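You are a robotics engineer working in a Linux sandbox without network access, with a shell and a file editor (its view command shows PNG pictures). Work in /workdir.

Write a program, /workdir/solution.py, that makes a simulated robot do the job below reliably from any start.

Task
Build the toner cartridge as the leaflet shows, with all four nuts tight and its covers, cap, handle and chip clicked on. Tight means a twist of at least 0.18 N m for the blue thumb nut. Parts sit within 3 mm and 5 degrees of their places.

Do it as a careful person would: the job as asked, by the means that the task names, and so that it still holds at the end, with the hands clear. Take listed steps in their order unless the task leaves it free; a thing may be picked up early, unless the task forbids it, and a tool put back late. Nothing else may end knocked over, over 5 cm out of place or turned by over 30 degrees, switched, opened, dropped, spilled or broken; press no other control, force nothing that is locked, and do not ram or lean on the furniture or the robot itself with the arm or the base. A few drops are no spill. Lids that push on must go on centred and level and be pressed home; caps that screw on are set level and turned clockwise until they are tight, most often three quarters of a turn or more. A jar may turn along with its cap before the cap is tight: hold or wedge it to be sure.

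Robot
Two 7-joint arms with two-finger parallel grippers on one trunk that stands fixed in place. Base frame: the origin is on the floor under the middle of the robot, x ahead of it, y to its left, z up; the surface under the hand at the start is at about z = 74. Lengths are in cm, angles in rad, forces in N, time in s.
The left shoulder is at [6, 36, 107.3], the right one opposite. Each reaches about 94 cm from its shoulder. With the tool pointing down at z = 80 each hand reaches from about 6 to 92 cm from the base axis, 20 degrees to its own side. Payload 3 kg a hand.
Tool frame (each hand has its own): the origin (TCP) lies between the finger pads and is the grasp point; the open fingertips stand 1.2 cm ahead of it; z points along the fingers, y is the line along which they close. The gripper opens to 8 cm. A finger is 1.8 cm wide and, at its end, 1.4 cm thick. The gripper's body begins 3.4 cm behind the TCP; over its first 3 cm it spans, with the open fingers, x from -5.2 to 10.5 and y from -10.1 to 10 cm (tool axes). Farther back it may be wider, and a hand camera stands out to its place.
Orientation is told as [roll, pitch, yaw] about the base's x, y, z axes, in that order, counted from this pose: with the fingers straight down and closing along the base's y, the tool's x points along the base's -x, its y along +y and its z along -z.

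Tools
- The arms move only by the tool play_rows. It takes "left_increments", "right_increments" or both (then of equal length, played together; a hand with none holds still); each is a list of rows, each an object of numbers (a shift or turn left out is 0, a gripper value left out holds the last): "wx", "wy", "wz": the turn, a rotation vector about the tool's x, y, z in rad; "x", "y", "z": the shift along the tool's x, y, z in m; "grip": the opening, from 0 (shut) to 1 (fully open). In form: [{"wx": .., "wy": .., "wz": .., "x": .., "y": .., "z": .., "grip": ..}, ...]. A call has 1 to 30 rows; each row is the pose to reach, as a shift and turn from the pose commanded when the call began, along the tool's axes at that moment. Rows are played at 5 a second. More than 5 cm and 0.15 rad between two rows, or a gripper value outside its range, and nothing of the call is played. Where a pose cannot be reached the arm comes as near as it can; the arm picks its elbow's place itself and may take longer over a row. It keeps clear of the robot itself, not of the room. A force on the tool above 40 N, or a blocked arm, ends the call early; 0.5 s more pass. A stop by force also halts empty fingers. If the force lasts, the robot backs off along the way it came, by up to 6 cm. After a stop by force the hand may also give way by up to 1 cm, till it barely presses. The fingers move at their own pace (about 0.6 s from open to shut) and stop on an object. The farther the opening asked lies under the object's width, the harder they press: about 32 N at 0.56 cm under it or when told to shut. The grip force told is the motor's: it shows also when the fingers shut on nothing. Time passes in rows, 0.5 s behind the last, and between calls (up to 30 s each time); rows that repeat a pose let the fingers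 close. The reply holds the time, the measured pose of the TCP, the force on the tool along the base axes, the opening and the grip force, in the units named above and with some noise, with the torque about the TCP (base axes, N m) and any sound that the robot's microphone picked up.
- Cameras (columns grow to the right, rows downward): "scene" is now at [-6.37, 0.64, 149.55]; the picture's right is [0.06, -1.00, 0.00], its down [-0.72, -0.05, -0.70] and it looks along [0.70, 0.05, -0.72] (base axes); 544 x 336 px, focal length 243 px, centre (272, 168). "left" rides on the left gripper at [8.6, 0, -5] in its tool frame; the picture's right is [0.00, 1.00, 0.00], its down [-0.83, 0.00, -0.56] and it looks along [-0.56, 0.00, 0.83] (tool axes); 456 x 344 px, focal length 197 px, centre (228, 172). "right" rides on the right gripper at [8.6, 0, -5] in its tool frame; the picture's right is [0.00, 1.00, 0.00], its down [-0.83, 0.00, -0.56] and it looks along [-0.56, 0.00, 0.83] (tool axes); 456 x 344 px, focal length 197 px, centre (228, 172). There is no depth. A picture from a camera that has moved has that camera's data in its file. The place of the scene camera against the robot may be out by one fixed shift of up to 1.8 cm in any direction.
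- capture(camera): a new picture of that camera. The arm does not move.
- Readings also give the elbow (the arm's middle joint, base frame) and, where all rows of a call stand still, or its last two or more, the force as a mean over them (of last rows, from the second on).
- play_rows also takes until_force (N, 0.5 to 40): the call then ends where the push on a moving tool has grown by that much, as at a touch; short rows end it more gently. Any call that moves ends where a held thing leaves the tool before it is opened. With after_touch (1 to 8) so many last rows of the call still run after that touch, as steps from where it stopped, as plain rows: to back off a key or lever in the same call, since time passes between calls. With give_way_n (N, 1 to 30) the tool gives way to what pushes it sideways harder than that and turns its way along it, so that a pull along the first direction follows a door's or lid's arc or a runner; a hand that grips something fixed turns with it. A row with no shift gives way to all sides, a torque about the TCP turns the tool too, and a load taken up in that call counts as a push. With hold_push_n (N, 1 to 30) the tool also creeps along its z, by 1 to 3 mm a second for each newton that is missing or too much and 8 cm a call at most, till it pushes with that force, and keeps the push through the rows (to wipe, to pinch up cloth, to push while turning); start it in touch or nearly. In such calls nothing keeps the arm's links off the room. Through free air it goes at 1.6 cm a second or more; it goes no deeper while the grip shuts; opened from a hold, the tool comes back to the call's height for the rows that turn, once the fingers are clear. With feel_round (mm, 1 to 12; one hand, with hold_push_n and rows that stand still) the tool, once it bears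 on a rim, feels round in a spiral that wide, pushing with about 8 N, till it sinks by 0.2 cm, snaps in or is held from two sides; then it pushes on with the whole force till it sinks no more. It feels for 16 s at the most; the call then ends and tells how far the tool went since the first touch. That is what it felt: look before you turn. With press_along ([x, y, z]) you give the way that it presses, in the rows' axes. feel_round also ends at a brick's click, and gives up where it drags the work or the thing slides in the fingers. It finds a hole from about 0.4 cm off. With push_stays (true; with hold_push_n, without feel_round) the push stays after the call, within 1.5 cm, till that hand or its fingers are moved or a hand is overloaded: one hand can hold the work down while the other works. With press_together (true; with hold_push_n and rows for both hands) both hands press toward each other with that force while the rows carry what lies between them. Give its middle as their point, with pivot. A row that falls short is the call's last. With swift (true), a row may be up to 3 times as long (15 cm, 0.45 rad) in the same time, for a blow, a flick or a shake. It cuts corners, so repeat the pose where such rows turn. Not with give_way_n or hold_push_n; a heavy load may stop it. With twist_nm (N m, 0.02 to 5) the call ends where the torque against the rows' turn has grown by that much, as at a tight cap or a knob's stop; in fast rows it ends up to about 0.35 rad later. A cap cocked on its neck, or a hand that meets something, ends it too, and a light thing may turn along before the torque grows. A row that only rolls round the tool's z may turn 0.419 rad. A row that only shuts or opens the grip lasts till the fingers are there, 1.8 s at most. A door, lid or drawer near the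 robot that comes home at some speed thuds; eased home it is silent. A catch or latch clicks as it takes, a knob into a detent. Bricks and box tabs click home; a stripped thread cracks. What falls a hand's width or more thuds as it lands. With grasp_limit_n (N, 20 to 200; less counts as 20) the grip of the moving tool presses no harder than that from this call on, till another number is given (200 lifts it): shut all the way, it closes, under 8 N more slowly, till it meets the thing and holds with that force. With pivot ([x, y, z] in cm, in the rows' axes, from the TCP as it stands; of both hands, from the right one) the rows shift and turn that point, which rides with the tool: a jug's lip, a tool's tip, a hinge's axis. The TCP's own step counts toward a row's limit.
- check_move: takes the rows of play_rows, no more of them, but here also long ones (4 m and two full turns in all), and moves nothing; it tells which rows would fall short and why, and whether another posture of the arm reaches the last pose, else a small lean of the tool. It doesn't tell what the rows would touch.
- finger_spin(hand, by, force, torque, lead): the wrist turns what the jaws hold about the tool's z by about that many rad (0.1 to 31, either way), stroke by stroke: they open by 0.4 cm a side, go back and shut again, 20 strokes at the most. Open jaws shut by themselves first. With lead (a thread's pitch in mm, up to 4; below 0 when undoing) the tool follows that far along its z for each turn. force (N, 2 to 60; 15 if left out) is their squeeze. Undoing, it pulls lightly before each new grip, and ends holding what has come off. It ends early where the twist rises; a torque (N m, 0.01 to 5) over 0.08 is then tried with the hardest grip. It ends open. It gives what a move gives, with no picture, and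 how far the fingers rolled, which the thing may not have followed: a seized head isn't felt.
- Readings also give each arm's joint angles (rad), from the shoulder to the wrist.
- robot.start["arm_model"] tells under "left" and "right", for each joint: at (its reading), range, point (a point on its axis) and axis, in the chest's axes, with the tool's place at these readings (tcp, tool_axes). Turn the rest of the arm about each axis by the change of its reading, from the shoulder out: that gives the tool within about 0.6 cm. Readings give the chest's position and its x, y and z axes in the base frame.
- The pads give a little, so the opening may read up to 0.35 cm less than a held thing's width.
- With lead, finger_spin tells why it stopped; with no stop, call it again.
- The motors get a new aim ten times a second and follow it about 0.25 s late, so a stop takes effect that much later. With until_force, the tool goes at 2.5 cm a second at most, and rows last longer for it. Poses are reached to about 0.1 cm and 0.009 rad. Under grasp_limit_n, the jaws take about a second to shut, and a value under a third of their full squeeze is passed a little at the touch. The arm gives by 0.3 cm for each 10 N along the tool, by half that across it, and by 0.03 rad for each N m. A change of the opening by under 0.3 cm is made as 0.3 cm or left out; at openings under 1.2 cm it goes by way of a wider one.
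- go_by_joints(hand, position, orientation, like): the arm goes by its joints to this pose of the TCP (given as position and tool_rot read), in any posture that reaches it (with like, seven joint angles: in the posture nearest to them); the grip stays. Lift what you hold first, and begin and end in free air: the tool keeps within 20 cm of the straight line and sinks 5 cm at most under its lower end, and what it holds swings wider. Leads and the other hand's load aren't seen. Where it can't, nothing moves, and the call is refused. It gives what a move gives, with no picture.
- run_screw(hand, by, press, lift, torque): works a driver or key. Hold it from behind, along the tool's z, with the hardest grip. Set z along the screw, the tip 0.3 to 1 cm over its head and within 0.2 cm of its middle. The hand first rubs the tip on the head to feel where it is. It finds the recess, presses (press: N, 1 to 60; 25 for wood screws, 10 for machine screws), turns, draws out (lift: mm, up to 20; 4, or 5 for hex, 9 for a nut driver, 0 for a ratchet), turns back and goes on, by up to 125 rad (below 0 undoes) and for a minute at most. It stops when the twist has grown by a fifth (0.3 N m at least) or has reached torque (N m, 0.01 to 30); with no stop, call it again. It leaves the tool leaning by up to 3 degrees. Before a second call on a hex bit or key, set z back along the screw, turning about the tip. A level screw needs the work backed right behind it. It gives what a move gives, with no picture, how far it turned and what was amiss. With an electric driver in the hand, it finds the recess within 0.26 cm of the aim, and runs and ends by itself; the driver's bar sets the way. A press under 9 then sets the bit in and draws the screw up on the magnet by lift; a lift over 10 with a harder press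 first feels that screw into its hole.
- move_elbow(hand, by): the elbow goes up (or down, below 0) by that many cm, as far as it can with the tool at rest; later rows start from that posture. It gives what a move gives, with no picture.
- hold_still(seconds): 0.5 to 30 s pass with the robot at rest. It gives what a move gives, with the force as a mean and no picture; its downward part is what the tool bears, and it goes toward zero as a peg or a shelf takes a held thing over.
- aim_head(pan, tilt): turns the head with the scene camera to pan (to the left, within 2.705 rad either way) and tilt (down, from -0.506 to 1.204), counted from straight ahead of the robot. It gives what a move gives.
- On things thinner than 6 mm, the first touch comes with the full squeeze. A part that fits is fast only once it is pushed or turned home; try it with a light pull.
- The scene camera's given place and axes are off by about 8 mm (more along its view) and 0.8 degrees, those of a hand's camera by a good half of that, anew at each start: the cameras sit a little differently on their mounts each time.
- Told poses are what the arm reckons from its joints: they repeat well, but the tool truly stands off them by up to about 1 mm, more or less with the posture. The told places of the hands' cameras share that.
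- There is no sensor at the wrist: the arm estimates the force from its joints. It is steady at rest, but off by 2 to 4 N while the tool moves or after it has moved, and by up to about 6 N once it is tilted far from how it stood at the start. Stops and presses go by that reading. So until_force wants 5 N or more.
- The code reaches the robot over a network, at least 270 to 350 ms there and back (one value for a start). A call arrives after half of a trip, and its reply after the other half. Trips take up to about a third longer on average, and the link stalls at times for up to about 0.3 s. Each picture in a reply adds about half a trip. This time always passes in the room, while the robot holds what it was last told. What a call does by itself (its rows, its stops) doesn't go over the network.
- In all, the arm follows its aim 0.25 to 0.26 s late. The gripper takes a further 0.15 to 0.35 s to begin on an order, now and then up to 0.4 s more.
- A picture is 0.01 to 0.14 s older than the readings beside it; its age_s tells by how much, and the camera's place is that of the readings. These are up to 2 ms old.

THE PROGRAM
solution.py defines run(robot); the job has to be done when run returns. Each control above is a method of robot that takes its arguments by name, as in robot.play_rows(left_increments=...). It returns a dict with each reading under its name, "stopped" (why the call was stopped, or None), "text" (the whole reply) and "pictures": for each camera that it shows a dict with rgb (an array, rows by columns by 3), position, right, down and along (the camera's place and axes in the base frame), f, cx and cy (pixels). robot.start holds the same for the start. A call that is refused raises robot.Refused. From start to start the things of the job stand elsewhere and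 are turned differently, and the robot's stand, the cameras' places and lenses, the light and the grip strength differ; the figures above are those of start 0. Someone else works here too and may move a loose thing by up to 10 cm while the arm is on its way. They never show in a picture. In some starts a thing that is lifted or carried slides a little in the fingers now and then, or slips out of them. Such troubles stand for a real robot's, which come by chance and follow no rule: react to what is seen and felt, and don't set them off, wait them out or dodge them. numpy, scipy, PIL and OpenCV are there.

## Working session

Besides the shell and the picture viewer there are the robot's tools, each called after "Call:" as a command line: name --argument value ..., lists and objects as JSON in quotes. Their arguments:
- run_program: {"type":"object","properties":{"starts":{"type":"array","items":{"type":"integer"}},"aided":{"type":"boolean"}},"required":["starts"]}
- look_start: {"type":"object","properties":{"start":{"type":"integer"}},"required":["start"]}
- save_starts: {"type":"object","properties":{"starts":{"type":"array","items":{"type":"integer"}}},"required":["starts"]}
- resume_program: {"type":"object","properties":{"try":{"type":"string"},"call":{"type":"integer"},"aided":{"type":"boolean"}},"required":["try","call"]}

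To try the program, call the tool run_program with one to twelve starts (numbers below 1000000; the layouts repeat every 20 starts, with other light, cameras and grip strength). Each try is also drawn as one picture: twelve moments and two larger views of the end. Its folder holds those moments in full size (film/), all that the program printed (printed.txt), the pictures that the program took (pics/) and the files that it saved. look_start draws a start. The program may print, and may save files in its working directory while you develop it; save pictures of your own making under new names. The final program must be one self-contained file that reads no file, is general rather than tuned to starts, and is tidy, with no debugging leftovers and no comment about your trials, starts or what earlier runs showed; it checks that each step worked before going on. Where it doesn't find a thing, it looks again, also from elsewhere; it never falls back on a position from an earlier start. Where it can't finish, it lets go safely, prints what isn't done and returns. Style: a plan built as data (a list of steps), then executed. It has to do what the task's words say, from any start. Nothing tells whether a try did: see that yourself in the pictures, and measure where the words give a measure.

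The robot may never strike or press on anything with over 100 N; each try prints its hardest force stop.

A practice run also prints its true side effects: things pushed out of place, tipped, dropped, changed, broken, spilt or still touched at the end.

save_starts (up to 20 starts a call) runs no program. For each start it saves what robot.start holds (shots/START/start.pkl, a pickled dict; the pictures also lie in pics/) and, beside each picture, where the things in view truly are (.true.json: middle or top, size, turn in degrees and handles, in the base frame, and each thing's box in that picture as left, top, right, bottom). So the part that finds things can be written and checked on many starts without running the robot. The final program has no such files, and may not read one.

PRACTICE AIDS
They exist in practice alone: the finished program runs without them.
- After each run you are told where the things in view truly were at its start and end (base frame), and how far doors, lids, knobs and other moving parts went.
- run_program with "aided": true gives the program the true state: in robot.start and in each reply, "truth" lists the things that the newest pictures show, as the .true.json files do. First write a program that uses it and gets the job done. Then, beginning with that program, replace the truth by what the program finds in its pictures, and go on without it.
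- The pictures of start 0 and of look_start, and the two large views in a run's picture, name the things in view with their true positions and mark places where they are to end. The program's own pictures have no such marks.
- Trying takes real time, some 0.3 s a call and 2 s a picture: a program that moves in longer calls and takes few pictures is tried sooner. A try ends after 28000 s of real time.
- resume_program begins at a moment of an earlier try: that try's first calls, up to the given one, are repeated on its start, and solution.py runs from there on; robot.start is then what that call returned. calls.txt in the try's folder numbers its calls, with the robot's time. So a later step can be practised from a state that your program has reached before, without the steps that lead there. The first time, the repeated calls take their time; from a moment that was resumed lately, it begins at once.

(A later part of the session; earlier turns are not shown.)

```bash
cd /workdir && cat src/40_kinds.py src/45_search.py
```

```text
# ---------------------------------------------------------------- kinds of things, and how to hold them

DOWNWARD = pose(turn=np.diag([-1.0, 1.0, -1.0]))
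ABOUT_FACE = spin(Z * math.pi)
UPRIGHT, ON_SIDE, OTHER_SIDE, UPSIDE_DOWN, ON_END = X * 0, X * HALF, X * -HALF, X * math.pi, Y * HALF


def tool_at(at, yaw=0.0, pitch=0.0):
    """A tool that points down; pitch lifts its camera."""
    return flat(*at, yaw) @ spin(Y * pitch) @ DOWNWARD


@dataclass(eq=False)
class Grip:
    """The tool's pose in a part's frame, how wide the part is there, and how poor a hold it is."""
    frame: np.ndarray
    width: float
    cost: float

    @property
    def to_take(self):
        return min(self.width + 1.4, 8.0)

    @property
    def to_leave(self):
        return max(self.width + 0.6, 1.5)


def from_above(x, y, tips, yaws, width, cost=0.0):
    """Grips on an upright part, with the fingertips down to the given height."""
    return [Grip(tool_at((x, y, tips + TIP * math.cos(pitch) + 0.9 * abs(math.sin(pitch))), yaw, pitch), width,
                 cost + abs(pitch)) for yaw in yaws for pitch in np.arange(-4, 7) / 10]


def all_round(closing, width, across, heights, cost=0.0):
    """Grips from every side on a small part; the fingers close along its x or y on a face of the given extent."""
    spans = [[0], spaced(-across / 2, across / 2, 0.15)]
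    face = grid(spans[closing], spans[1 - closing], spaced(*heights, 0.15))
    yaws = np.array([0, math.pi]) + (HALF if closing == 0 else 0)
    offsets = pose(grid([-0.7, -0.4, 0, 0.4, 0.7], [0], [0, -0.25, -0.5, -0.75, -1.0]))
    frames = np.concatenate([tool_at(face.mean(0), yaw, pitch) @ offsets
                             for yaw in yaws for pitch in np.arange(-24, 24) * math.pi / 24])
    on_pad = np.einsum("gij,pj->gpi", inverse(frames)[:, [0, 2]], np.c_[face, np.ones(len(face))])
    cover = (np.abs(on_pad - [0, 0.25]) < 0.85).all(2).mean(1)
    cover = cover / cover.max() - 0.3 * np.abs(on_pad[..., 0].mean(1))
    return [Grip(frame, width, cost + 1 - share) for frame, share in zip(frames, cover) if share > 0.2]


@dataclass(eq=False)
class Kind:
    """What is known of a kind of thing.

    level: how high above the table its lowest point is likely to be. rests: the turns in which it
    may lie. round_axis: an axis about which it may turn unseen. twin: whether it is the same when
    turned end for end. holes: points on its top that tell its two ends apart.
    """
    shape: Shape
    level: float
    grips: list = ()
    rests: tuple = (UPRIGHT,)
    round_axis: int = None
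    twin: bool = True
    holes: tuple = ()

    @property
    def small(self):
        return self.shape.radius < 5

    def lying(self, rest):
        """Its pose in one of its rests, with its middle over the origin and its lowest point there."""
        turned = spin(rest) @ shift(*-self.shape.middle)
        return shift(z=-self.shape.lowest(turned)) @ turned

    def at_rest(self, frame):
        """The pose, tipped into the nearest of its rests."""
        up, ups = frame[2, :3], spin(np.array(self.rests))[:, 2, :3]
        if self.round_axis is not None:
            along, parts = np.eye(3)[self.round_axis], ups[:, self.round_axis]
            ups = np.outer(parts, along) + np.outer(np.sqrt(1 - parts ** 2), unit(up * (1 - along)))
        middle = shift(*self.shape.middle)
        return frame @ middle @ turn_between(ups[(ups @ up).argmax()], up) @ inverse(middle)

    def is_resting(self, frame):
        return bool(alike(frame, self.at_rest(frame), 1, 0.003))

    def play(self, shifts, turns):
        play = np.r_[np.ones(3) * shifts, np.ones(3) * turns]
        if self.round_axis is not None:
            play[3 + self.round_axis] = 1e-4
        return play

    def same_as(self, frame):
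        """The poses that can't be told from this one."""
        if self.round_axis == 2:
            level = math.atan2(frame[2, 1], frame[2, 0]) + HALF
            return frame @ spin(np.outer(level + np.arange(24) * math.pi / 12, Z))
        frames = np.array([frame, frame @ ABOUT_FACE] if self.twin else [frame])
        if self.round_axis == 0:
            rolls = np.arange(-3, 4) / 10
            return np.concatenate([f @ spin(np.outer(rolls - math.atan2(f[2, 1], f[2, 2]), X)) for f in frames])
        return frames

    def off(self, frame, goal):
        """How far a thing is from a goal, and by what angle it is turned from it."""
        error = inverse(goal) @ frame
        distance = np.linalg.norm(apply(error, self.shape.middle) - self.shape.middle)
        if self.round_axis is None:
            return distance, apart(self.same_as(error), np.eye(4))[1].min()
        along = error[self.round_axis, self.round_axis]
        return distance, math.acos(min(abs(along) if self.round_axis == 0 else along, 1))


def roller_kind(paint, radius, core=None):
    grips = from_above(-4.4, 0, -0.45, [0], 2 * radius) + from_above(0, 0, -0.45, [0], 2 * radius, 1.5)
    return Kind(roller_shape(paint, radius, core), 2.6 - (core or radius), grips, round_axis=0)


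LENGTHWISE, CROSSWISE = (-HALF, HALF), (0, math.pi)
KINDS = {
    "mat": Kind(mat_shape(), 0.03),
    "rack": Kind(rack_shape(), 0.03),
    "tray": Kind(tray_shape(), 0.03, twin=False),
    "housing": Kind(housing_shape(), 0.0, from_above(-7.55, 0, 2.2, LENGTHWISE, 0.57), twin=False),
    "auger": roller_kind("white", 1.05, 0.46),
    "supply": roller_kind("yellow", 0.8),
    "developer": roller_kind("black", 1.0),
    "charge": roller_kind("grey", 0.65),
    "drum": roller_kind("teal", 1.2),
    "bar": Kind(bar_shape(), RAIL, from_above(3.2, 0, 0.15, [0], 1.4) + from_above(0.8, 0, 0.15, CROSSWISE, 1.4, 0.4),
                twin=False, holes=((-2.65, 0, 0.79), (6.74, 0, 0.79))),
    "lid": Kind(lid_shape(), RAIL, from_above(0, 0, 0.92, LENGTHWISE, 6.4), twin=False),
    "metering": Kind(metering_shape(), RAIL, from_above(0, 0, 0.24, CROSSWISE, 1.4), twin=False),
    "guard": Kind(guard_shape(), RAIL,
                  from_above(0, -0.05, 0.45, LENGTHWISE, 5.94) + from_above(0, -0.05, 0.45, CROSSWISE, 0.5, 0.3),
                  twin=False, holes=((-9, 2.09, 0.26), (9, 2.09, 0.26))),
    "nut": Kind(nut_shape(), 0.4, all_round(0, 2.6, 0.9, (0.5, 1.5)),
                (UPRIGHT, X * 0.69, ON_SIDE, UPSIDE_DOWN), round_axis=2),
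    "cap": Kind(cap_shape(), 0.4, all_round(0, 2.58, 0.9, (0, 1.42)),
                (UPRIGHT, X * 0.35, ON_SIDE, UPSIDE_DOWN), round_axis=2),
    "chip": Kind(chip_shape(), 0.4, all_round(0, 2.58, 1.12, (0, 1.48)) + all_round(1, 1.12, 2.58, (0, 1.48)),
                 (UPRIGHT, ON_SIDE, OTHER_SIDE, UPSIDE_DOWN, ON_END)),
    "handle": Kind(handle_shape(), 0.4, from_above(0, 0, 1.3, CROSSWISE, 1.48) + all_round(0, 7.16, 1.56, (0.6, 2.75)),
                   (UPRIGHT, ON_SIDE, OTHER_SIDE, UPSIDE_DOWN)),
}


# ---------------------------------------------------------------- searching pictures for things

def guesses(pictures, kind, shape, spots, levels, vacant, count=40):
    """The likeliest poses of a thing that lies on one of the levels, over one of the spots (x, y)."""
    paint, radius = PAINTS.index(shape.paint), shape.radius
    own = shape.skin[shape.skin[:, 3] == paint, :3]
    anchor = np.r_[own[np.linalg.norm(own - shape.middle, axis=1).argmin()], 1]
    yaws = spaced(0, math.pi if kind.twin and len(kind.rests) == 1 else 2 * math.pi, np.clip(1.2 / radius, 0.1, 0.5))
    turned = np.concatenate([spin(np.outer(yaws, Z)) @ kind.lying(rest) for rest in kind.rests])
    turned[:, :2, 3] -= (turned @ anchor)[:, :2]
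    blur, least = (10, 0.05) if shape.paint == "slate" else (1.2, 0.3)
    seeds = []
    for level in levels:
        points = np.c_[spots, np.full(len(spots), TABLE + level + (turned @ anchor)[:, 2].mean())]
        seen = np.array([p.sample(p.project(points), p.evidence(blur)[..., [paint, -1]]) for p in pictures])
        likely = (seen[..., 0] * seen[..., 1]).sum(0) >= least * seen[..., 1].sum(0)
        likely &= seen[..., 1].any(0) | (radius > 12) & np.any([p.inside(p.project(points)) for p in pictures], 0)
        seeds += [(x, y, TABLE + level) for x, y in spots[likely]]
    if not seeds:
        return np.zeros((0, 4, 4))
    frames = (pose(RANDOM.permutation(seeds)[:30000 // len(turned)])[:, None] @ turned).reshape(-1, 4, 4)
    frames = frames[np.argsort(-sum(picture.rate(shape, frames, 2.5, skip=3)[0] for picture in pictures))[:3000]]
    cells = np.c_[frames[:, :2, 3] / min(radius, 2.5), 2 * frames[:, :3, 0], 1.4 * frames[:, :3, 2]].round()
    frames = frames[np.sort(np.unique(cells, axis=0, return_index=True)[1])]
    return frames[vacant(frames)][:count]


def rating(pictures, shape, frames, blur=0.7):
    """The mean rating of poses over the pictures, each counted by how much of the shape it shows."""
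    merits, shares = np.array([picture.rate(shape, frames, blur) for picture in pictures]).transpose(1, 0, 2)
    return merits.sum(0) / np.maximum(shares.sum(0).max(), 1)


def improve(pictures, shape, frames, play, vacant=None, level=False, rounds=14):
    """Lets each guess wander, by ever smaller steps, to where it rates best; gives the best first.

    A level guess turns only about the vertical.
    """
    centre = shift(*shape.middle)
    for i in range(rounds):
        if not len(frames):
            break
        scale, blur = 0.1 ** (i / rounds), (2.5, 1.2, 0.7)[3 * i // rounds]
        steps = RANDOM.normal(size=(len(frames), 32, 6)) * (RANDOM.random((len(frames), 32, 6)) < 0.45)
        steps[:, 0] = 0
        steps[..., 3:] = steps[..., 3:4] * frames[:, None, 2, :3] * play[3:].max() if level else steps[..., 3:] * play[3:]
        steps[..., :3] *= play[:3]
        tries = np.repeat(frames, 32, 0) @ centre @ untwist(steps.reshape(-1, 6) * scale) @ inverse(centre)
        merits = rating(pictures, shape, tries, blur).reshape(-1, 32)
        order = np.argsort(-merits.max(1))[:max(8, int(0.85 * len(frames)))]
        frames = tries.reshape(-1, 32, 4, 4)[order, merits.argmax(1)[order]]
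        frames = frames[vacant(frames)] if vacant else frames
    return frames


def judged(pictures, shape, frame, play, others, level=False):
    """A Body fitted to the pictures from this pose, with its match and rating."""
    play = np.minimum(play, np.repeat((0.4, 0.15), 3))
    if level:
        play[3:] = np.maximum(play[3:] * np.abs(frame[2, :3]), 1e-4)
    body = Body(shape, frame, play)
    fit(pictures, [body], others, reaches=(3, 2, 1.5, 1.5))
    body.rating = rating(pictures, shape, body.frame[None])[0]
    return body


def pick_out(pictures, shape, frames, play, others, vacant=None, level=False):
    """Improves guessed poses, and fits the best few that differ."""
    distinct = []
    for frame in improve(pictures, shape, frames, play, vacant, level):
        if len(distinct) < 4 and not any(alike(frame, other, 0.25, 0.08) for other in distinct):
            distinct.append(frame)
    return [judged(pictures, shape, frame, play, others, level) for frame in distinct]


def likeliest(pictures, kind, bodies, play, others):
    """The best of the bodies; one that lies in none of its rests has to be clearly better than one that does."""
    best = best_of(bodies)
    if best is None:
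        return None
    resting = [body for body in bodies if kind.is_resting(body.frame)]
    if best not in resting:
        resting += pick_out(pictures, best.shape, np.array([kind.at_rest(best.frame)] * 8), play, others, level=True)
    return best_of(resting) if best_of(resting).merit + 0.1 > best.merit else best


def best_of(bodies):
    return max(filter(None, bodies), key=lambda body: body.merit, default=None)


def right_way_round(pictures, kind, body, others):
    """The body, or the same turned end for end if that explains the pictures better."""
    middle = shift(*body.shape.middle)
    turned = body.frame @ middle @ ABOUT_FACE @ inverse(middle)
    level = kind.is_resting(body.frame)
    if kind.holes:
        if hole_shade(pictures, kind, turned) > hole_shade(pictures, kind, body.frame):
            return body
        return judged(pictures, body.shape, turned, body.play, others, level)
    return best_of([body] + pick_out(pictures, body.shape, np.array([turned] * 12), 2 * body.play, others, level=level))


def hole_shade(pictures, kind, frame):
    """How much lighter than their surroundings the places of a thing's holes are."""
    shade = 0.0
    for picture, hole in itertools.product(pictures, kind.holes):
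        points = apply(frame, hole + np.outer([0, -0.55, 0.55], X))
        if picture.shows(points).all():
            light = np.log(picture.sample(picture.project(points)) + 8)[:, 0]
            shade += light[0] - light[1:].mean()
    return shade
```

```bash
cd /workdir && cat src/50_arms.py src/60_world.py; sed -n 30,62p src/20_shapes.py
```

```text
# ---------------------------------------------------------------- arms

SIGHT = np.array([-0.5624, 0, 0.8269])
LENS = np.array([8.6, 0, -5.0])


class Trouble(Exception):
    """Something did not go as it should."""


class Arm:
    """One arm: where it is, where it was told to be, what it holds, and its moves."""

    def __init__(self, robot, name, news):
        self.robot, self.name, self.news = robot, name, news
        self.side = 1 if name == "left" else -1
        self.shoulder = np.add(robot.start["chest position"], robot.start["arm_model"][name]["point"][0])
        self.home = tool_at((45, 48 * self.side, 98))
        self.aim = self.tool
        self.mount, self.cast = np.eye(4), None
        self.held, self.move, self.in_hand = None, None, None
        self.shunned, self.clicks, self.pressing = [], 0, False

    def reading(self, what):
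        return self.news[f"{self.name}_{what}"]

    @property
    def tool(self):
        turn = Rotation.from_euler("xyz", self.reading("tool_rot")).as_matrix()
        return pose(self.reading("position"), turn) @ DOWNWARD

    @property
    def opening(self):
        return round(self.reading("opening"), 1)

    def easiest_yaw(self, tools):
        """The yaw in the middle of the wrist's range at the tool's place."""
        offset = tools[..., :3, 3] - self.shoulder
        return np.arctan2(offset[..., 1], offset[..., 0]) - 0.785 * self.side

    def yaw(self, tools):
        middle = self.easiest_yaw(tools)
        yaw = np.arctan2(-tools[..., 1, 0] - tools[..., 0, 1], tools[..., 1, 1] - tools[..., 0, 0])
        return middle + wrap(yaw - middle)

    def spare(self, tools):
        """By how many cm the poses lie within the arm's reach and the wrist's range."""
        pointing = tools[..., :3, 2]
        wrist = tools[..., :3, 3] - 20.7 * pointing - self.shoulder
        along = (wrist * pointing).sum(-1)
        stretch = np.hypot(along, np.linalg.norm(wrist - along[..., None] * pointing, axis=-1) - 8.8)
        return np.minimum(71.9 - stretch, 20 * (2.65 - np.abs(self.yaw(tools) - self.easiest_yaw(tools))))

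    def strain(self, tools, steepest=1.1):
        """How awkward the poses are for this arm; infinite where it can't take them."""
        spare, lean, roll = self.spare(tools), math.pi - slant(tools), np.abs(tools[..., 2, 1])
        cost = (lean + 2 * roll + 0.15 * np.maximum(3 - spare, 0) + 0.05 * np.abs(self.yaw(tools) - self.yaw(self.aim))
                + 0.004 * apart(tools, self.aim)[0] + sum(2 * alike(tools, bad, 1.5, 0.35) for bad in self.shunned))
        return np.where((spare > 0.5) & (lean < steepest) & (roll < 0.4), cost, np.inf)

    def path(self, start, goal, step):
        """Tool poses, a row apart, from one pose to another."""
        a, b = (np.r_[f[:3, 3], self.yaw(f), twist(turn_between(-Z, f[:3, 2]))[3:]] for f in (start, goal))
        turn = abs(b[3] - a[3]) + np.linalg.norm(b[4:] - a[4:])
        count = max(1, math.ceil(max(np.linalg.norm(b[:3] - a[:3]) / step, turn / min(0.14, step / 12))))
        between = (a + (b - a) * (i + 1) / count for i in range(count))
        return [shift(*c[:3]) @ spin(c[4:]) @ spin(Z * c[3]) @ DOWNWARD for c in between]

    def rows(self, rows, **options):
        """Plays rows; returns why they were stopped, or None."""
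        reply = self.robot.play_rows(**{f"{self.name}_increments": rows}, **options)
        self.news.update(reply)
        self.clicks += any(sound in str(reply.get("heard")) for sound in ("snap", "click"))
        if reply["stopped"] or "hold_push_n" in options or any("out of reach" in key for key in reply):
            self.aim = self.tool
        else:
            last = np.array([rows[-1].get(key, 0) for key in ("x", "y", "z", "wx", "wy", "wz")])
            self.aim = self.aim @ untwist(last * np.repeat((100, 1), 3))
        if self.held:
            self.held.frame = self.tool @ self.in_hand
            if self.opening < max(self.move.grip.width - 0.7, 0.25):
                lost, self.held = self.held, None
                lost.frame = shift(z=TABLE + 1 - lost.shape.lowest(lost.frame)) @ lost.frame
                raise Trouble(f"the {lost.name} slipped out of the fingers")
        return reply["stopped"]

    def play(self, frames, opening=None, **options):
        """Plays the poses as rows; returns why they were stopped, or None."""
        while frames:
            steps = [twist(inverse(self.aim) @ frame) / np.repeat((100, 1), 3) for frame in frames[:30]]
            rows = [dict(zip(("x", "y", "z", "wx", "wy", "wz"), map(float, step)))
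                    for step in itertools.takewhile(lambda s: np.linalg.norm(s[3:]) < 2.8, steps)]
            if opening is not None:
                rows[0]["grip"] = min(opening / 8, 1.0)
            stopped = self.rows(rows, **options)
            if stopped or not alike(self.aim, frames[len(rows) - 1], 0.01, 0.001):
                return stopped or "fell short"
            frames = frames[len(rows):]
        return None

    def open(self, opening):
        self.held = None
        self.play([self.aim], opening)

    def shut(self):
        self.play([self.aim], 0.0)

    def feel(self, goal, step, force):
        """Moves slowly to the goal; returns whether something stood in the way."""
        return bool(self.play(self.path(self.aim, goal, step), until_force=force))

    def trim(self):
        """In free air: takes what the tool stands off its aim as lasting."""
        error = twist(inverse(self.aim) @ self.tool)
        self.aim = self.aim @ untwist(error * (0.6 if np.linalg.norm(error[:3]) < 0.2 else 1))

    def go(self, legs, opening=None):
        """Moves through free air, by legs: each a goal and the length of its rows."""
        frames = [self.aim]
        for goal, step in legs:
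            frames += [] if alike(frames[-1], goal, 1e-3, 1e-4) else self.path(frames[-1], goal, step)
        stopped = self.play(frames[1:] + [goal], opening)
        self.trim()
        if not alike(self.tool, goal, 1.0, 0.06):
            self.shunned.append(goal)
            raise Trouble(f"the {self.name} arm did not get there ({stopped})")

    def settle(self, goal, step=1.5):
        """Moves through free air to just this pose."""
        for _ in range(2):
            if not alike(self.tool, goal, 0.07, 0.006):
                self.go([(goal, step)])

    def back_off(self, distance=2.5):
        """Draws the hand back along its fingers."""
        goal = self.tool @ shift(z=-distance)
        self.pressing = False
        self.play(self.path(self.aim, goal, 1.0) + [goal])
        self.trim()


# ---------------------------------------------------------------- what stands where

WORK_AREA = grid(np.arange(42, 96, 0.5), np.arange(-66, 70, 0.5))
STANDING = ("housing", "rack", "tray", "mat")
ANY_LEVEL = (0.3, 1.5, 2.7, 4.0)
CRISP, SEEN, SURE = 0.66, 1.0, 1.35


class Obstacles:
    """The table and the things (shape, pose) that a hand or a part has to keep clear of."""

    def __init__(self, things):
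        self.broad = [(shape, inverse(frame)) for shape, frame in things if shape.step > 0.6]
        self.points = np.concatenate([np.zeros((0, 3))] + [
            apply(frame, np.r_[shape.lines[:, :3], shape.skin[:0 if shape.step > 0.6 else None, :3]])
            for shape, frame in things])

    def gap(self, shape, frame):
        """The room around a shape at this pose; of more than 2 cm nothing is told."""
        corners = apply(frame, shape.corners)
        low, high = corners.min(0) - 2, corners.max(0) + 2
        near = self.points[self.points[:, 2] > low[2]]
        near = near[((near > low) & (near < high)).all(1)]
        return min(low[2] + 2 - TABLE, shape.distance(apply(inverse(frame), near)).min(initial=2),
                   *(other.distance(apply(back, corners)).min() for other, back in self.broad))


class World:
    """The robot's two arms, and the things as they were last seen."""

    def __init__(self, robot):
        self.robot, news = robot, dict(robot.start)
        self.arms = self.left, self.right = [Arm(robot, name, news) for name in ("left", "right")]
        self.standing, self.loose, self.mounted = {}, [], {}

    @property
    def housing(self):
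        return self.standing["housing"]

    @property
    def bodies(self):
        return list(self.standing.values()) + self.loose

    def others(self, *but):
        return [(body.shape, body.frame) for body in self.bodies if body not in but]

    def partner(self, arm):
        return self.right if arm is self.left else self.left

    def hand(self, arm):
        return hand_shape(arm.opening), arm.tool

    def assemble(self):
        """Makes the housing's shape that of all that is mounted so far."""
        self.housing.shape = housing_shape()
        for seat, height in self.mounted.items():
            self.housing.shape.add(KINDS[seat.name].shape, shift(z=height) @ seat.frame)

    # ---- moving

    def room_for(self, arm, opening=None):
        """A function that tells the room around the arm's hand, and what it holds, at a pose of the tool."""
        obstacles = Obstacles(self.others(arm.held) + [self.hand(self.partner(arm))])
        load = [(hand_shape(max(arm.opening, round(opening or 0, 1))), np.eye(4))]
        load += [(arm.held.shape, arm.in_hand)] if arm.held else []
        return lambda tool: min(obstacles.gap(shape, tool @ frame) for shape, frame in load)

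    def travel(self, arm, goal, opening=None):
        """Takes the hand up, across and down to the goal, by the lowest way that keeps clear."""
        if arm.pressing:
            arm.back_off()
        room, pace = self.room_for(arm, opening), 3.5 if arm.held else 4.5
        lowest = min(arm.aim[2, 3], goal[2, 3])
        ways = sorted(itertools.product(np.arange(0, 27, 1.5), (0, 8, 18)), key=sum)
        for rise, back in ways:
            up, over = (shift(z=max(lowest + rise - frame[2, 3], 0)) @ frame for frame in (arm.aim, goal))
            corners = [up, shift(-back) @ up, shift(-back) @ over, over] if back else [up, over]
            across = (frame for a, b in zip(corners, corners[1:]) for frame in arm.path(a, b, 3))
            if all(room(frame) > 1.3 for frame in itertools.chain((over, up), across)):
                legs = [(up, 2)] + [(corner, pace) for corner in corners[1:]] + [(goal, 2)]
                return arm.go(legs, opening)
        raise Trouble(f"there is no free way for the {arm.name} hand")

    def park(self, arm):
        if not alike(arm.aim, arm.home, 2, 0.1):
            self.travel(arm, arm.home)

    # ---- looking

    def look(self, arm):
        data = self.robot.capture(camera=arm.name)["pictures"][arm.name]
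        if arm.cast is None:
            arm.cast = colour_cast(data["rgb"])
        hands = [(hand_shape(arm.opening, False), arm.tool), self.hand(self.partner(arm))]
        return Picture(data, arm.name, arm.mount, arm.cast, hands)

    def view(self, arm, target, distance, yaw=0.0, pitch=0.0, aside=0.0):
        """A picture of the target, from as near to the given distance and side as the hand can go."""
        middle = arm.easiest_yaw(pose(target))
        tool = tool_at(target, middle + np.clip(wrap(yaw - middle), -2.4, 2.4), pitch)
        tool, room = tool @ pose(aside * Y - LENS - distance * SIGHT), self.room_for(arm)
        for _ in range(60):
            if arm.spare(tool) < 1.5:
                tool = pose(unit(arm.shoulder - tool[:3, 3])) @ tool
            elif room(tool) < 1.9:
                tool = shift(-0.5, 0, 1) @ tool
        self.travel(arm, tool)
        return self.look(arm)

    def nearer_arm(self, point):
        return min(self.arms, key=lambda arm: np.linalg.norm(arm.shoulder - point))

    def vacancy(self, body):
        """A function that tells at which poses the body would not lie inside another."""
        solid = [(shape, inverse(frame)) for shape, frame in self.others(body)
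                 if (shape.paint == "slate") == (body.shape.paint == "slate")]
        probes = body.shape.middle + np.outer(np.linspace(-0.35, 0.35, 5) * np.ptp(body.shape.corners[:, 0]), X)
        if body.name in STANDING:
            probes[:, 2] = 0.2

        def vacant(frames):
            points = (probes @ frames[:, :3, :3].transpose(0, 2, 1) + frames[:, None, :3, 3]).reshape(-1, 3)
            inside = np.any([np.zeros(len(points))] + [s.distance(apply(back, points)) < 0.08 for s, back in solid], 0)
            return inside.reshape(-1, 5).sum(1) < 2
        return vacant

    def spot(self, pictures, body, spots, levels):
        """The likeliest body like this one that the pictures show over the spots, apart from those already known."""
        kind, others, vacant, leeway = KINDS[body.name], self.others(body), self.vacancy(body), self.leeway(body)
        frames = guesses(pictures, kind, body.shape, spots, levels, vacant)
        found = pick_out(pictures, body.shape, frames, leeway, others, vacant, level=True)
        if found and body.name not in STANDING:
            found += pick_out(pictures, body.shape, np.array([b.frame for b in found] * 3), leeway, others, vacant)
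        best = likeliest(pictures, kind, found, leeway, others)
        return right_way_round(pictures, kind, best, others) if best and not kind.twin else best

    @staticmethod
    def leeway(body):
        """The steps by which a search shifts and turns a guess."""
        if body.name in STANDING:
            return np.array([1.2, 1.2, 0.3, 1e-4, 1e-4, 0.1])
        return KINDS[body.name].play(0.6, min(0.3, 1.0 / body.shape.radius))

    def adopt(self, body, found, enough=SEEN):
        """Takes over the pose of what was found, if that is convincing."""
        if found is None or found.merit < enough:
            return False
        body.frame, body.match, body.rating = found.frame, found.match, found.rating
        if body.name in STANDING:
            body.frame = shift(z=np.clip(found.frame[2, 3], TABLE - 0.15, TABLE + 0.15) - found.frame[2, 3]) @ body.frame
        return True

    def refind(self, pictures, body):
        """Finds a body again, where it was or some way off; returns whether the pictures show it."""
        kind, others, leeway = KINDS[body.name], self.others(body), self.leeway(body)
        kept = judged(pictures, body.shape, body.frame, 0.3 * leeway, others)
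        found = [kept] + pick_out(pictures, body.shape, np.array([body.frame] * 10), leeway, others)
        kept, best = (likeliest(pictures, kind, bodies, 0.5 * leeway, others) for bodies in ([kept], found))
        if body.name in STANDING and max(kept.match, best.match) > CRISP:
            return self.adopt(body, kept if kept.match + 0.05 > best.match else best, 0)
        if kind.small or best.merit < SURE:
            spots = WORK_AREA[np.linalg.norm(WORK_AREA - body.centre[:2], axis=1) < (4 if kept.merit > SEEN else 14)]
            level = body.shape.lowest(body.frame) - TABLE
            levels = ANY_LEVEL if kept.merit < SEEN and body.name not in STANDING else [level]
            best = best_of([best, self.spot(pictures, body, spots, levels)])
        return self.adopt(body, kept if kept.merit + (0.02 if kind.small else 0.1) > best.merit else best)

    def search(self, body):
        """Looks for a body all over the table, beginning where it was last seen."""
        places = sorted(grid([56, 74], [-40, -14, 12, 38], [TABLE]), key=lambda p: np.linalg.norm(p - body.centre))
        levels = [KINDS[body.name].level] if body.name in STANDING else ANY_LEVEL
        for place in [np.r_[body.centre[:2], TABLE]] + places:
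            arm = self.nearer_arm(place)
            self.park(self.partner(arm))
            pictures = [self.view(arm, place, 27, 0, 0.3, aside) for aside in (-6, 6)]
            spots = WORK_AREA[np.abs(WORK_AREA - place[:2]).max(1) < 22]
            if self.adopt(body, self.spot(pictures, body, spots, levels)):
                return
        raise Trouble(f"the {body.name} is nowhere to be seen")

    def check_hold(self, picture, arm):
        """Finds how the held part sits in the fingers; it can only have slid or turned between the pads."""
        part, kind, closing = arm.held, KINDS[arm.held.name], np.abs(arm.in_hand[1, :3]) > 0.7
        others, pads = self.others(part), np.c_[grid([-0.6, 0, 0.6], [0], [-0.3, 0.3, 0.9]), np.ones(9)]

        def gripped(frames):
            points = (inverse(frames) @ arm.tool @ pads.T).transpose(0, 2, 1)[..., :3]
            gaps = part.shape.distance(points.reshape(-1, 3)).reshape(len(frames), -1).min(1)
            return gaps < part.shape.distance(apply(inverse(arm.in_hand), pads[:, :3])).min().clip(0) + 0.3

        def play(slide, turn):
            return kind.play(np.where(closing, 0.02, slide), np.where(closing, turn, 0.004))

        best = kept = judged([picture], part.shape, part.frame, play(0.1, 0.02), others)
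        for slide in (0.4, 1.2):
            if best.merit < SURE or slide < 1:
                frames = np.array([part.frame] * 16)
                best = best_of([best] + pick_out([picture], part.shape, frames, play(slide, slide / 3), others, gripped))
        if not self.adopt(part, best, max(SEEN, kept.merit + 0.15)):
            self.adopt(part, kept, 0)
        arm.in_hand = inverse(arm.tool) @ part.frame
            shape.rod((x, side * y, 0), 2, (WALL, top), radius, (), False, "white" if top > 5 else None)
    shape.box((-9.43, -7.84), (7.85, 11.2), (0.06, 1.53)).box((-8.9, -8.56), (8.84, 10.22), (1.53, 2.3), edges=None)
    return shape.label(-7.84, (-8.8, 0.3), (0.75, 3.1), "white")


def roller_shape(paint, radius, core=None):
    """A roller along x; an auger has a core, and flights out to the radius."""
    shape = Shape(paint).rod((0, 0, 0), 0, (-11.78, 11.78), core or radius, () if core else (0, 1))
    for side in (-1, 1):
        shape.rod((0, 0, 0), 0, (side * 11.78, side * 12.5), 0.5, rims=(1,), paint="white")
        shape.rod((0, 0, 0), 0, (side * 12.5, side * 13.88), 0.3, rims=(1,), paint="white")
    return shape


def bar_shape():
    shape = Shape("white", 0.3).box((-7.55, 7.55), (-0.7, 0.7), (0, 0.79))
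    for z in (0, 0.79):
        shape.ring((-2.65, 0, z), 2, 0.335).ring((6.74, 0, z), 2, 0.29)
    return shape


def lid_shape():
    shape = Shape("black", 0.4).box((-12.42, 12.42), (-2.57, 2.27), (0.4, 0.8), edges="top")
    shape.box((-12, 12), (-1.9, 1.9), (0, 0.4), edges=None).label((-11.42, -5.4), (-1.6, 1.43), 0.82, "white")
    for side in (-1, 1):
        shape.box((side * 2.8, side * 3.2), (-0.5, 0.5), (0.8, 1.6))
    return shape.rod((8.8, 0, 0), 2, (0.8, 1.63), 0.9, rims=(1,)).ring((8.8, 0, 1.63), 2, 0.63)


def metering_shape():
    shape = Shape("white", 0.4).box((-12.28, 12.28), (-0.7, 0.7), (0, 0.58))
    shape.box((-11.8, 11.8), (0.7, 2.71), (0, 0.16), edges="top", paint="brown")
    return shape.ring((-6.2, 0, 0.58), 2, 0.335).ring((6.2, 0, 0.58), 2, 0.335)
```

```bash
cd /workdir && cat src/70_planning.py src/80_survey.py src/90_plan.py
```

```text
# ---------------------------------------------------------------- choosing arm, grip and place

@dataclass(eq=False)
class Seat:
    """Where a part belongs, in the housing's frame, and how it gets there.

    stops: the heights above the seat at which it is lined up on its way down. release: the height
    at which it is let go or pressed. rest: the height at which it then stays. presses: points on
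    the part where fingertips may press it home; only parts that click on have them.
    """
    name: str
    frame: np.ndarray
    stops: tuple
    release: float
    rest: float = 0.0
    presses: tuple = ()


@dataclass(eq=False)
class Station:
    """The poses that a part may have at one end of a move, and what the hand has to mind there."""
    frames: np.ndarray
    obstacles: Obstacles
    taking: bool = False
    floors: np.ndarray = TABLE
    steepest: float = 1.1
    costs: np.ndarray = 0.0


@dataclass(eq=False)
class Move:
    """An arm, a grip, and the part's pose at each station."""
    arm: Arm
    grip: Grip
    frames: list
    cost: float
    to_seat: bool = False

    def tool(self, station=0):
        return self.frames[station] @ self.grip.frame


def crowding(gap):
    """What it costs to have so little room."""
    return np.where(gap > 0.04, 1.2 * np.clip(1 - gap / 0.5, 0, 1) ** 2 + 0.3 * np.clip(1 - gap / 1.5, 0, 1), np.inf)


def best_move(arm, grips, stations):
    """The cheapest move of one arm. Room is the slowest to reckon, so it is guessed until a choice hangs on it."""
    strains, costs = [], []
    for station in stations:
        tools = station.frames[:, None] @ np.array([grip.frame for grip in grips])
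        strain = arm.strain(tools, station.steepest) + np.reshape(station.costs, (-1, 1))
        guess = strain + 0.25 + crowding(hand_shape(3.0).lowest(tools) - np.reshape(station.floors, (-1, 1)))
        usable = np.isfinite(guess).any(0)
        grips = list(itertools.compress(grips, usable))
        strains, costs = ([table[:, usable] for table in tables] for tables in (strains + [strain], costs + [guess]))
        if not grips:
            return None
    totals = np.array([grip.cost for grip in grips]) + sum(cost.min(0) for cost in costs)
    checked, best = set(), None
    for _ in range(600):
        g = totals.argmin()
        if totals[g] >= (best.cost if best else np.inf):
            break
        grip, rows = grips[g], [cost[:, g].argmin() for cost in costs]
        for end, (station, row) in enumerate(zip(stations, rows)):
            if (end, row, g) not in checked:
                checked.add((end, row, g))
                hand = hand_shape(round(grip.to_take if station.taking else grip.to_leave, 1))
                gap = station.obstacles.gap(hand, station.frames[row] @ grip.frame)
                costs[end][row, g] = strains[end][row, g] + crowding(gap)
        total = grip.cost + sum(cost[row, g] for cost, row in zip(costs, rows))
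        if total < (best.cost if best else np.inf):
            best = Move(arm, grip, [station.frames[row] for station, row in zip(stations, rows)], total)
        totals[g] = grip.cost + sum(cost[:, g].min() for cost in costs)
    return best


def choose(arms, grips, *stations):
    """The cheapest move of any of the arms; None if nothing will do."""
    return min(filter(None, (best_move(arm, grips, stations) for arm in arms)), key=lambda m: m.cost, default=None)


def taking(world, part, frame):
    kind = KINDS[part.name]
    obstacles = Obstacles(world.others(part) + [(part.shape, frame)])
    return Station(kind.same_as(frame), obstacles, True, part.shape.lowest(frame) if kind.small else TABLE)


def leaving(world, part, frames, steepest=1.1, costs=0.0):
    floors = part.shape.lowest(frames) - 0.1 if KINDS[part.name].small else TABLE
    return Station(frames, Obstacles(world.others(part)), False, floors, steepest, costs)


def seating(world, part, seat):
    kind = KINDS[part.name]
    frames = kind.same_as(world.housing.frame @ shift(z=seat.release) @ seat.frame)
    return leaving(world, part, frames, 0.35 if kind.small else 0.65)


def free_spots(world, part):
    """Places on the plates with room to set down a small part."""
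    spots = np.concatenate([apply(plate.frame, grid(*[spaced(2 - size, size - 2, 2.5) for size in plate.shape.corners.max(0)[:2]], [PLATE]))
                            for plate in world.standing.values() if plate.shape.paint == "slate"])
    points = Obstacles(world.others(part)).points
    room = cKDTree(points[points[:, 2] > TABLE + PLATE + 0.3, :2]).query(spots[:, :2])[0] - part.shape.radius
    merit = np.minimum(room, 6) - 0.1 * np.linalg.norm(spots - part.centre, axis=1) - 100 * (room < 1.5)
    chosen = []
    for spot in spots[np.argsort(-merit)[:(merit > -50).sum()]]:
        if len(chosen) < 8 and all(math.dist(spot, other) > 5 for other in chosen):
            chosen.append(spot)
    return np.reshape(chosen, (-1, 3))


def berths(world, part, upright=True):
    """Places where a part can be set down in order to be taken anew, and what each costs.

    A small part may be let go a little tilted, and falls upright; or it is laid with its top toward
    the robot, where there is room for the hand to lean that sets it up.
    """
    kind = KINDS[part.name]
    if kind.small:
        tilts = [UPRIGHT, X * 0.26, X * -0.26, X * 0.39, X * -0.39, Y * 0.26, Y * -0.26]
        if upright:
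            turns = [(yaw, tilt, tilt) for yaw in np.arange(12) * math.pi / 6 for tilt in tilts]
        else:
            turns = [(yaw - side * HALF, X * side * HALF + tilt, tilt)
                     for yaw in (-0.3, 0, 0.3) for side in (-1, 1) for tilt in tilts[:3]]
        lying = np.array([flat(0, 0, 0.1, yaw) @ kind.lying(rest) for yaw, rest, _ in turns])
        frames = pose(free_spots(world, part))[:, None] @ lying
        costs = [np.linalg.norm(tilt) for *_, tilt in turns] + 0.15 * RANDOM.random(frames.shape[:2])
        return frames.reshape(-1, 4, 4), costs.ravel()
    places = [world.housing.frame @ shift(x, 0, WALL) for x in (0.3, -3)]
    if kind.round_axis is None:
        tray, slack = world.standing["tray"].frame, max(kind.shape.radius - 8.5, 0)
        places += [tray @ shift(x, y, RAIL) for x in {0, -slack} for y in (10, 7, 4, 1, -2, -5)]
    frames = [place @ flat(0, 0, 0.1, yaw) @ kind.lying(UPRIGHT) for place in places for yaw in (0, math.pi)]
    obstacles = Obstacles(world.others(part))
    frames = np.reshape([f for f in frames if obstacles.gap(part.shape, shift(z=0.8) @ f) > 0.7], (-1, 4, 4))
    return frames, np.zeros(len(frames))


def route(world, part, seat):
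    """The next move of a part: to its seat if one hold will do, else to a berth from which it can go on."""
    kind, home, here = KINDS[part.name], seating(world, part, seat), taking(world, part, part.frame)
    move = choose(world.arms, kind.grips, here, home)
    if move:
        move.to_seat = True
        return move
    frames, costs = berths(world, part)
    for _ in range(8):
        move = choose(world.arms, kind.grips, here, leaving(world, part, frames, costs=costs)) if len(frames) else None
        if not move:
            break
        left = pose(move.frames[1][:3, 3]) @ shift(z=-0.1) @ spin(Z * heading(move.frames[1]))
        if choose(world.arms, kind.grips, taking(world, part, left), home):
            return move
        other = ~alike(frames, move.frames[1], 1.5, 4 if kind.small else 1)
        frames, costs = frames[other], costs[other]
    frames, costs = berths(world, part, upright=False)
    if kind.small and len(frames):
        costs = costs + 5 * alike(frames, part.frame, 4, 0.6)
        return choose(world.arms, kind.grips, here, leaving(world, part, frames, costs=costs))
    return None


# ---------------------------------------------------------------- the first look round

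LOADS = {"rack": ("drum", "supply", "developer", "charge", "auger"),
         "tray": ("guard", "metering", "lid", "bar", "bar"),
         "mat": ("cap", "handle", "nut", "nut", "nut", "nut", "chip")}


def unplaced(name, near=(68, 0, TABLE)):
    return Body(KINDS[name].shape, pose(near), name=name)


def calibrate(world, pictures, bodies, reaches):
    """Finds how the hand cameras really sit, from several views of the same bodies."""
    for body in bodies:
        body.play = 0.2 * world.leeway(body) * np.r_[1, 1, 1, np.abs(body.frame[2, :3]) + 1e-3]
        if body.name in STANDING:
            body.frame, body.play = flat(*body.frame[:2, 3], TABLE, heading(body.frame)), (1, 1, 1e-4, 1e-4, 1e-4, 0.1)
    mounts = {arm.name: np.repeat((0.6, 0.01), 3) for arm in world.arms}
    corrections = fit(pictures, bodies, world.others(*bodies), mounts, reaches)
    for arm in world.arms:
        arm.mount = arm.mount @ corrections[arm.name]


def find_leaflet(world, pictures):
    """The leaflet leans back behind the housing; its foot is where the table turns white."""
    x, y = world.housing.frame[:2, 3]
    xs = x + np.arange(8, 26, 0.2)
    points = grid(xs, y + np.arange(-10, 10, 0.5), [TABLE])
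    shown = np.array([p.shows(points, world.others()) for p in pictures])
    white = np.array([p.sample(p.project(points), p.evidence(0.7)[..., PAINTS.index("white")]) for p in pictures])
    counts, whites = (values.sum(0).reshape(len(xs), -1).sum(1) for values in (shown, shown * white))
    foot = xs[np.cumsum(0.2 * counts - whites).argmax()]
    return Body(leaflet_shape(), shift(foot, y, TABLE) @ spin(Y * math.pi / 6), name="leaflet")


def find_part(world, pictures, name, plate):
    """Finds a part on or beside its plate. A roller is likeliest to lie right across the rack."""
    body, kind, found = unplaced(name), KINDS[name], []
    if kind.round_axis == 0:
        frames = plate.frame @ pose(grid([0], np.arange(-12, 12, 0.1), [2.6]))
        frames = frames[world.vacancy(body)(frames)]
        best = frames[rating(pictures, body.shape, frames).argmax()]
        found = [judged(pictures, body.shape, best, kind.play(0.1, 0.01), world.others())]
    if not world.adopt(body, best_of(found), 0.9):
        offsets = apply(inverse(plate.frame), np.c_[WORK_AREA, np.full(len(WORK_AREA), TABLE)])[:, :2]
        spots = WORK_AREA[(np.abs(offsets) < plate.shape.corners.max(0)[:2] + 5).all(1)]
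        if not world.adopt(body, world.spot(pictures, body, spots, [kind.level])):
            return
    world.loose.append(body)


def survey(world):
    """Finds the housing, the plates and the parts on them."""
    left, right = world.arms
    wide = [world.view(right, (68, -16, TABLE), 37, 0, 0.4), world.view(left, (68, 27, TABLE), 37, 0, 0.4)]
    for name in ("housing", "rack", "tray", "mat"):
        body = unplaced(name)
        found = [world.spot([picture], body, WORK_AREA, [KINDS[name].level]) for picture in wide]
        if not world.adopt(body, best_of(found), 0.8):
            world.search(body)
        world.standing[name] = body
    housing, rack, tray, mat = world.standing.values()
    middle = (housing.centre + mat.centre) / 2
    views = {"rack": [wide[1], world.view(left, rack.centre, 28, 0.7, 0.4)],
             "mat": wide + [world.view(right, middle, 28, 1.1, 0.4)],
             "tray": [wide[0], world.view(right, tray.centre, 28, -0.7, 0.4)]}
    views["mat"].append(world.view(left, middle, 28, -1.1, 0.4))
    pictures = views["mat"] + [views["rack"][1], views["tray"][1]]
    calibrate(world, pictures, [rack, tray, mat], (14, 10, 7, 5, 3))
    world.refind(views["mat"][2:], housing)
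    calibrate(world, pictures, world.bodies, (3, 2, 1.5))
    known, world.standing["leaflet"] = world.bodies, find_leaflet(world, views["mat"])
    for plate, names in LOADS.items():
        for name in names:
            find_part(world, views[plate], name, world.standing[plate])
    calibrate(world, pictures, known + world.loose, (2, 1.5))


# ---------------------------------------------------------------- the plan

def roller_seat(name):
    """There is no room for fingers beside a seated roller: it is let go in the mouth of its slots."""
    x, bottom = SLOTS[name]
    mouth = END_WALL + 0.03 - bottom
    return Seat(name, flat(x, 0, bottom + 0.3, -HALF), (mouth + 0.5,), mouth)


def bar_seat(y):
    return Seat("bar", shift(0.31, y, END_WALL), (2.45, 1.15), 0.15)


def nut_seat(y):
    return Seat("nut", shift(STUD_X, y, 4.2 if abs(y) < 10 else 4.6), (1.6,), 0.75, rest=0.62)


LID = Seat("lid", flat(HOPPER_X, 0, 3.2, -HALF), (0.8,), 0.1,
           presses=([(0, 0, 0.8)], [(-6, -0.3, 0.8)], [(6, -0.3, 0.8)]))
METERING = Seat("metering", flat(STUD_X, 0, WALL, -HALF), (2.2,), 0.25)
NUTS = [nut_seat(y) for y in (-6.2, -13.3, 6.2, 13.3)]
GUARD = Seat("guard", flat(5.21, 0, WALL, -HALF), (0.8,), 0.12,
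             presses=([(0, 2.0, 0.26)], [(-6.5, 2.0, 0.26)], [(6.5, 2.0, 0.26)]))
CHIP = Seat("chip", flat(-8.73, 9.53, 1.53, -HALF), (1.15,), 0.12, presses=([(0, -0.3, 1.48), (0, -0.6, 1.48)],))
HANDLE = Seat("handle", flat(HOPPER_X, 0, 4.0, -HALF), (1.15,), 0.12, presses=([(0, 0, 2.75)],))
CAP = Seat("cap", shift(HOPPER_X, -8.8, 4.0), (1.2,), 0.12, presses=([(0, 0, 1.42)],))

PLAN = [
    ("find the parts", survey),
    ("set the housing within reach", draw_near),
    ("lay in the auger", mount, roller_seat("auger")),
    ("lay in the supply roller", mount, roller_seat("supply")),
    ("lay in the developer roller", mount, roller_seat("developer")),
    ("lay in the charge roller", mount, roller_seat("charge")),
    ("lay in the drum", mount, roller_seat("drum")),
    ("put on the left bearing bar", mount, bar_seat(13.3)),
    ("put on the right bearing bar", mount, bar_seat(-13.3)),
    ("click on the hopper lid", mount, LID),
    ("put on the metering bar", mount, METERING),
    *[(f"put on nut {i}", mount, seat) for i, seat in enumerate(NUTS, 1)],
    *[(f"tighten nut {i}", tighten, seat) for i, seat in enumerate(NUTS, 1)],
    ("click on the drum guard", mount, GUARD),
    ("click on the chip", mount, CHIP),
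    ("click on the handle", mount, HANDLE),
    ("click on the cap", mount, CAP),
]


def run(robot):
    world = World(robot)
    for done, (title, skill, *arguments) in enumerate(PLAN):
        try:
            skill(world, *arguments)
        except (Trouble, robot.Refused) as trouble:
            print(f"Stopped: {trouble}. Not done: {'; '.join(step[0] for step in PLAN[done:])}.")
            break
        print(f"Done: {title}.")
    recover(world)
    for arm in world.arms:
        with contextlib.suppress(Trouble):
            world.park(arm)
```

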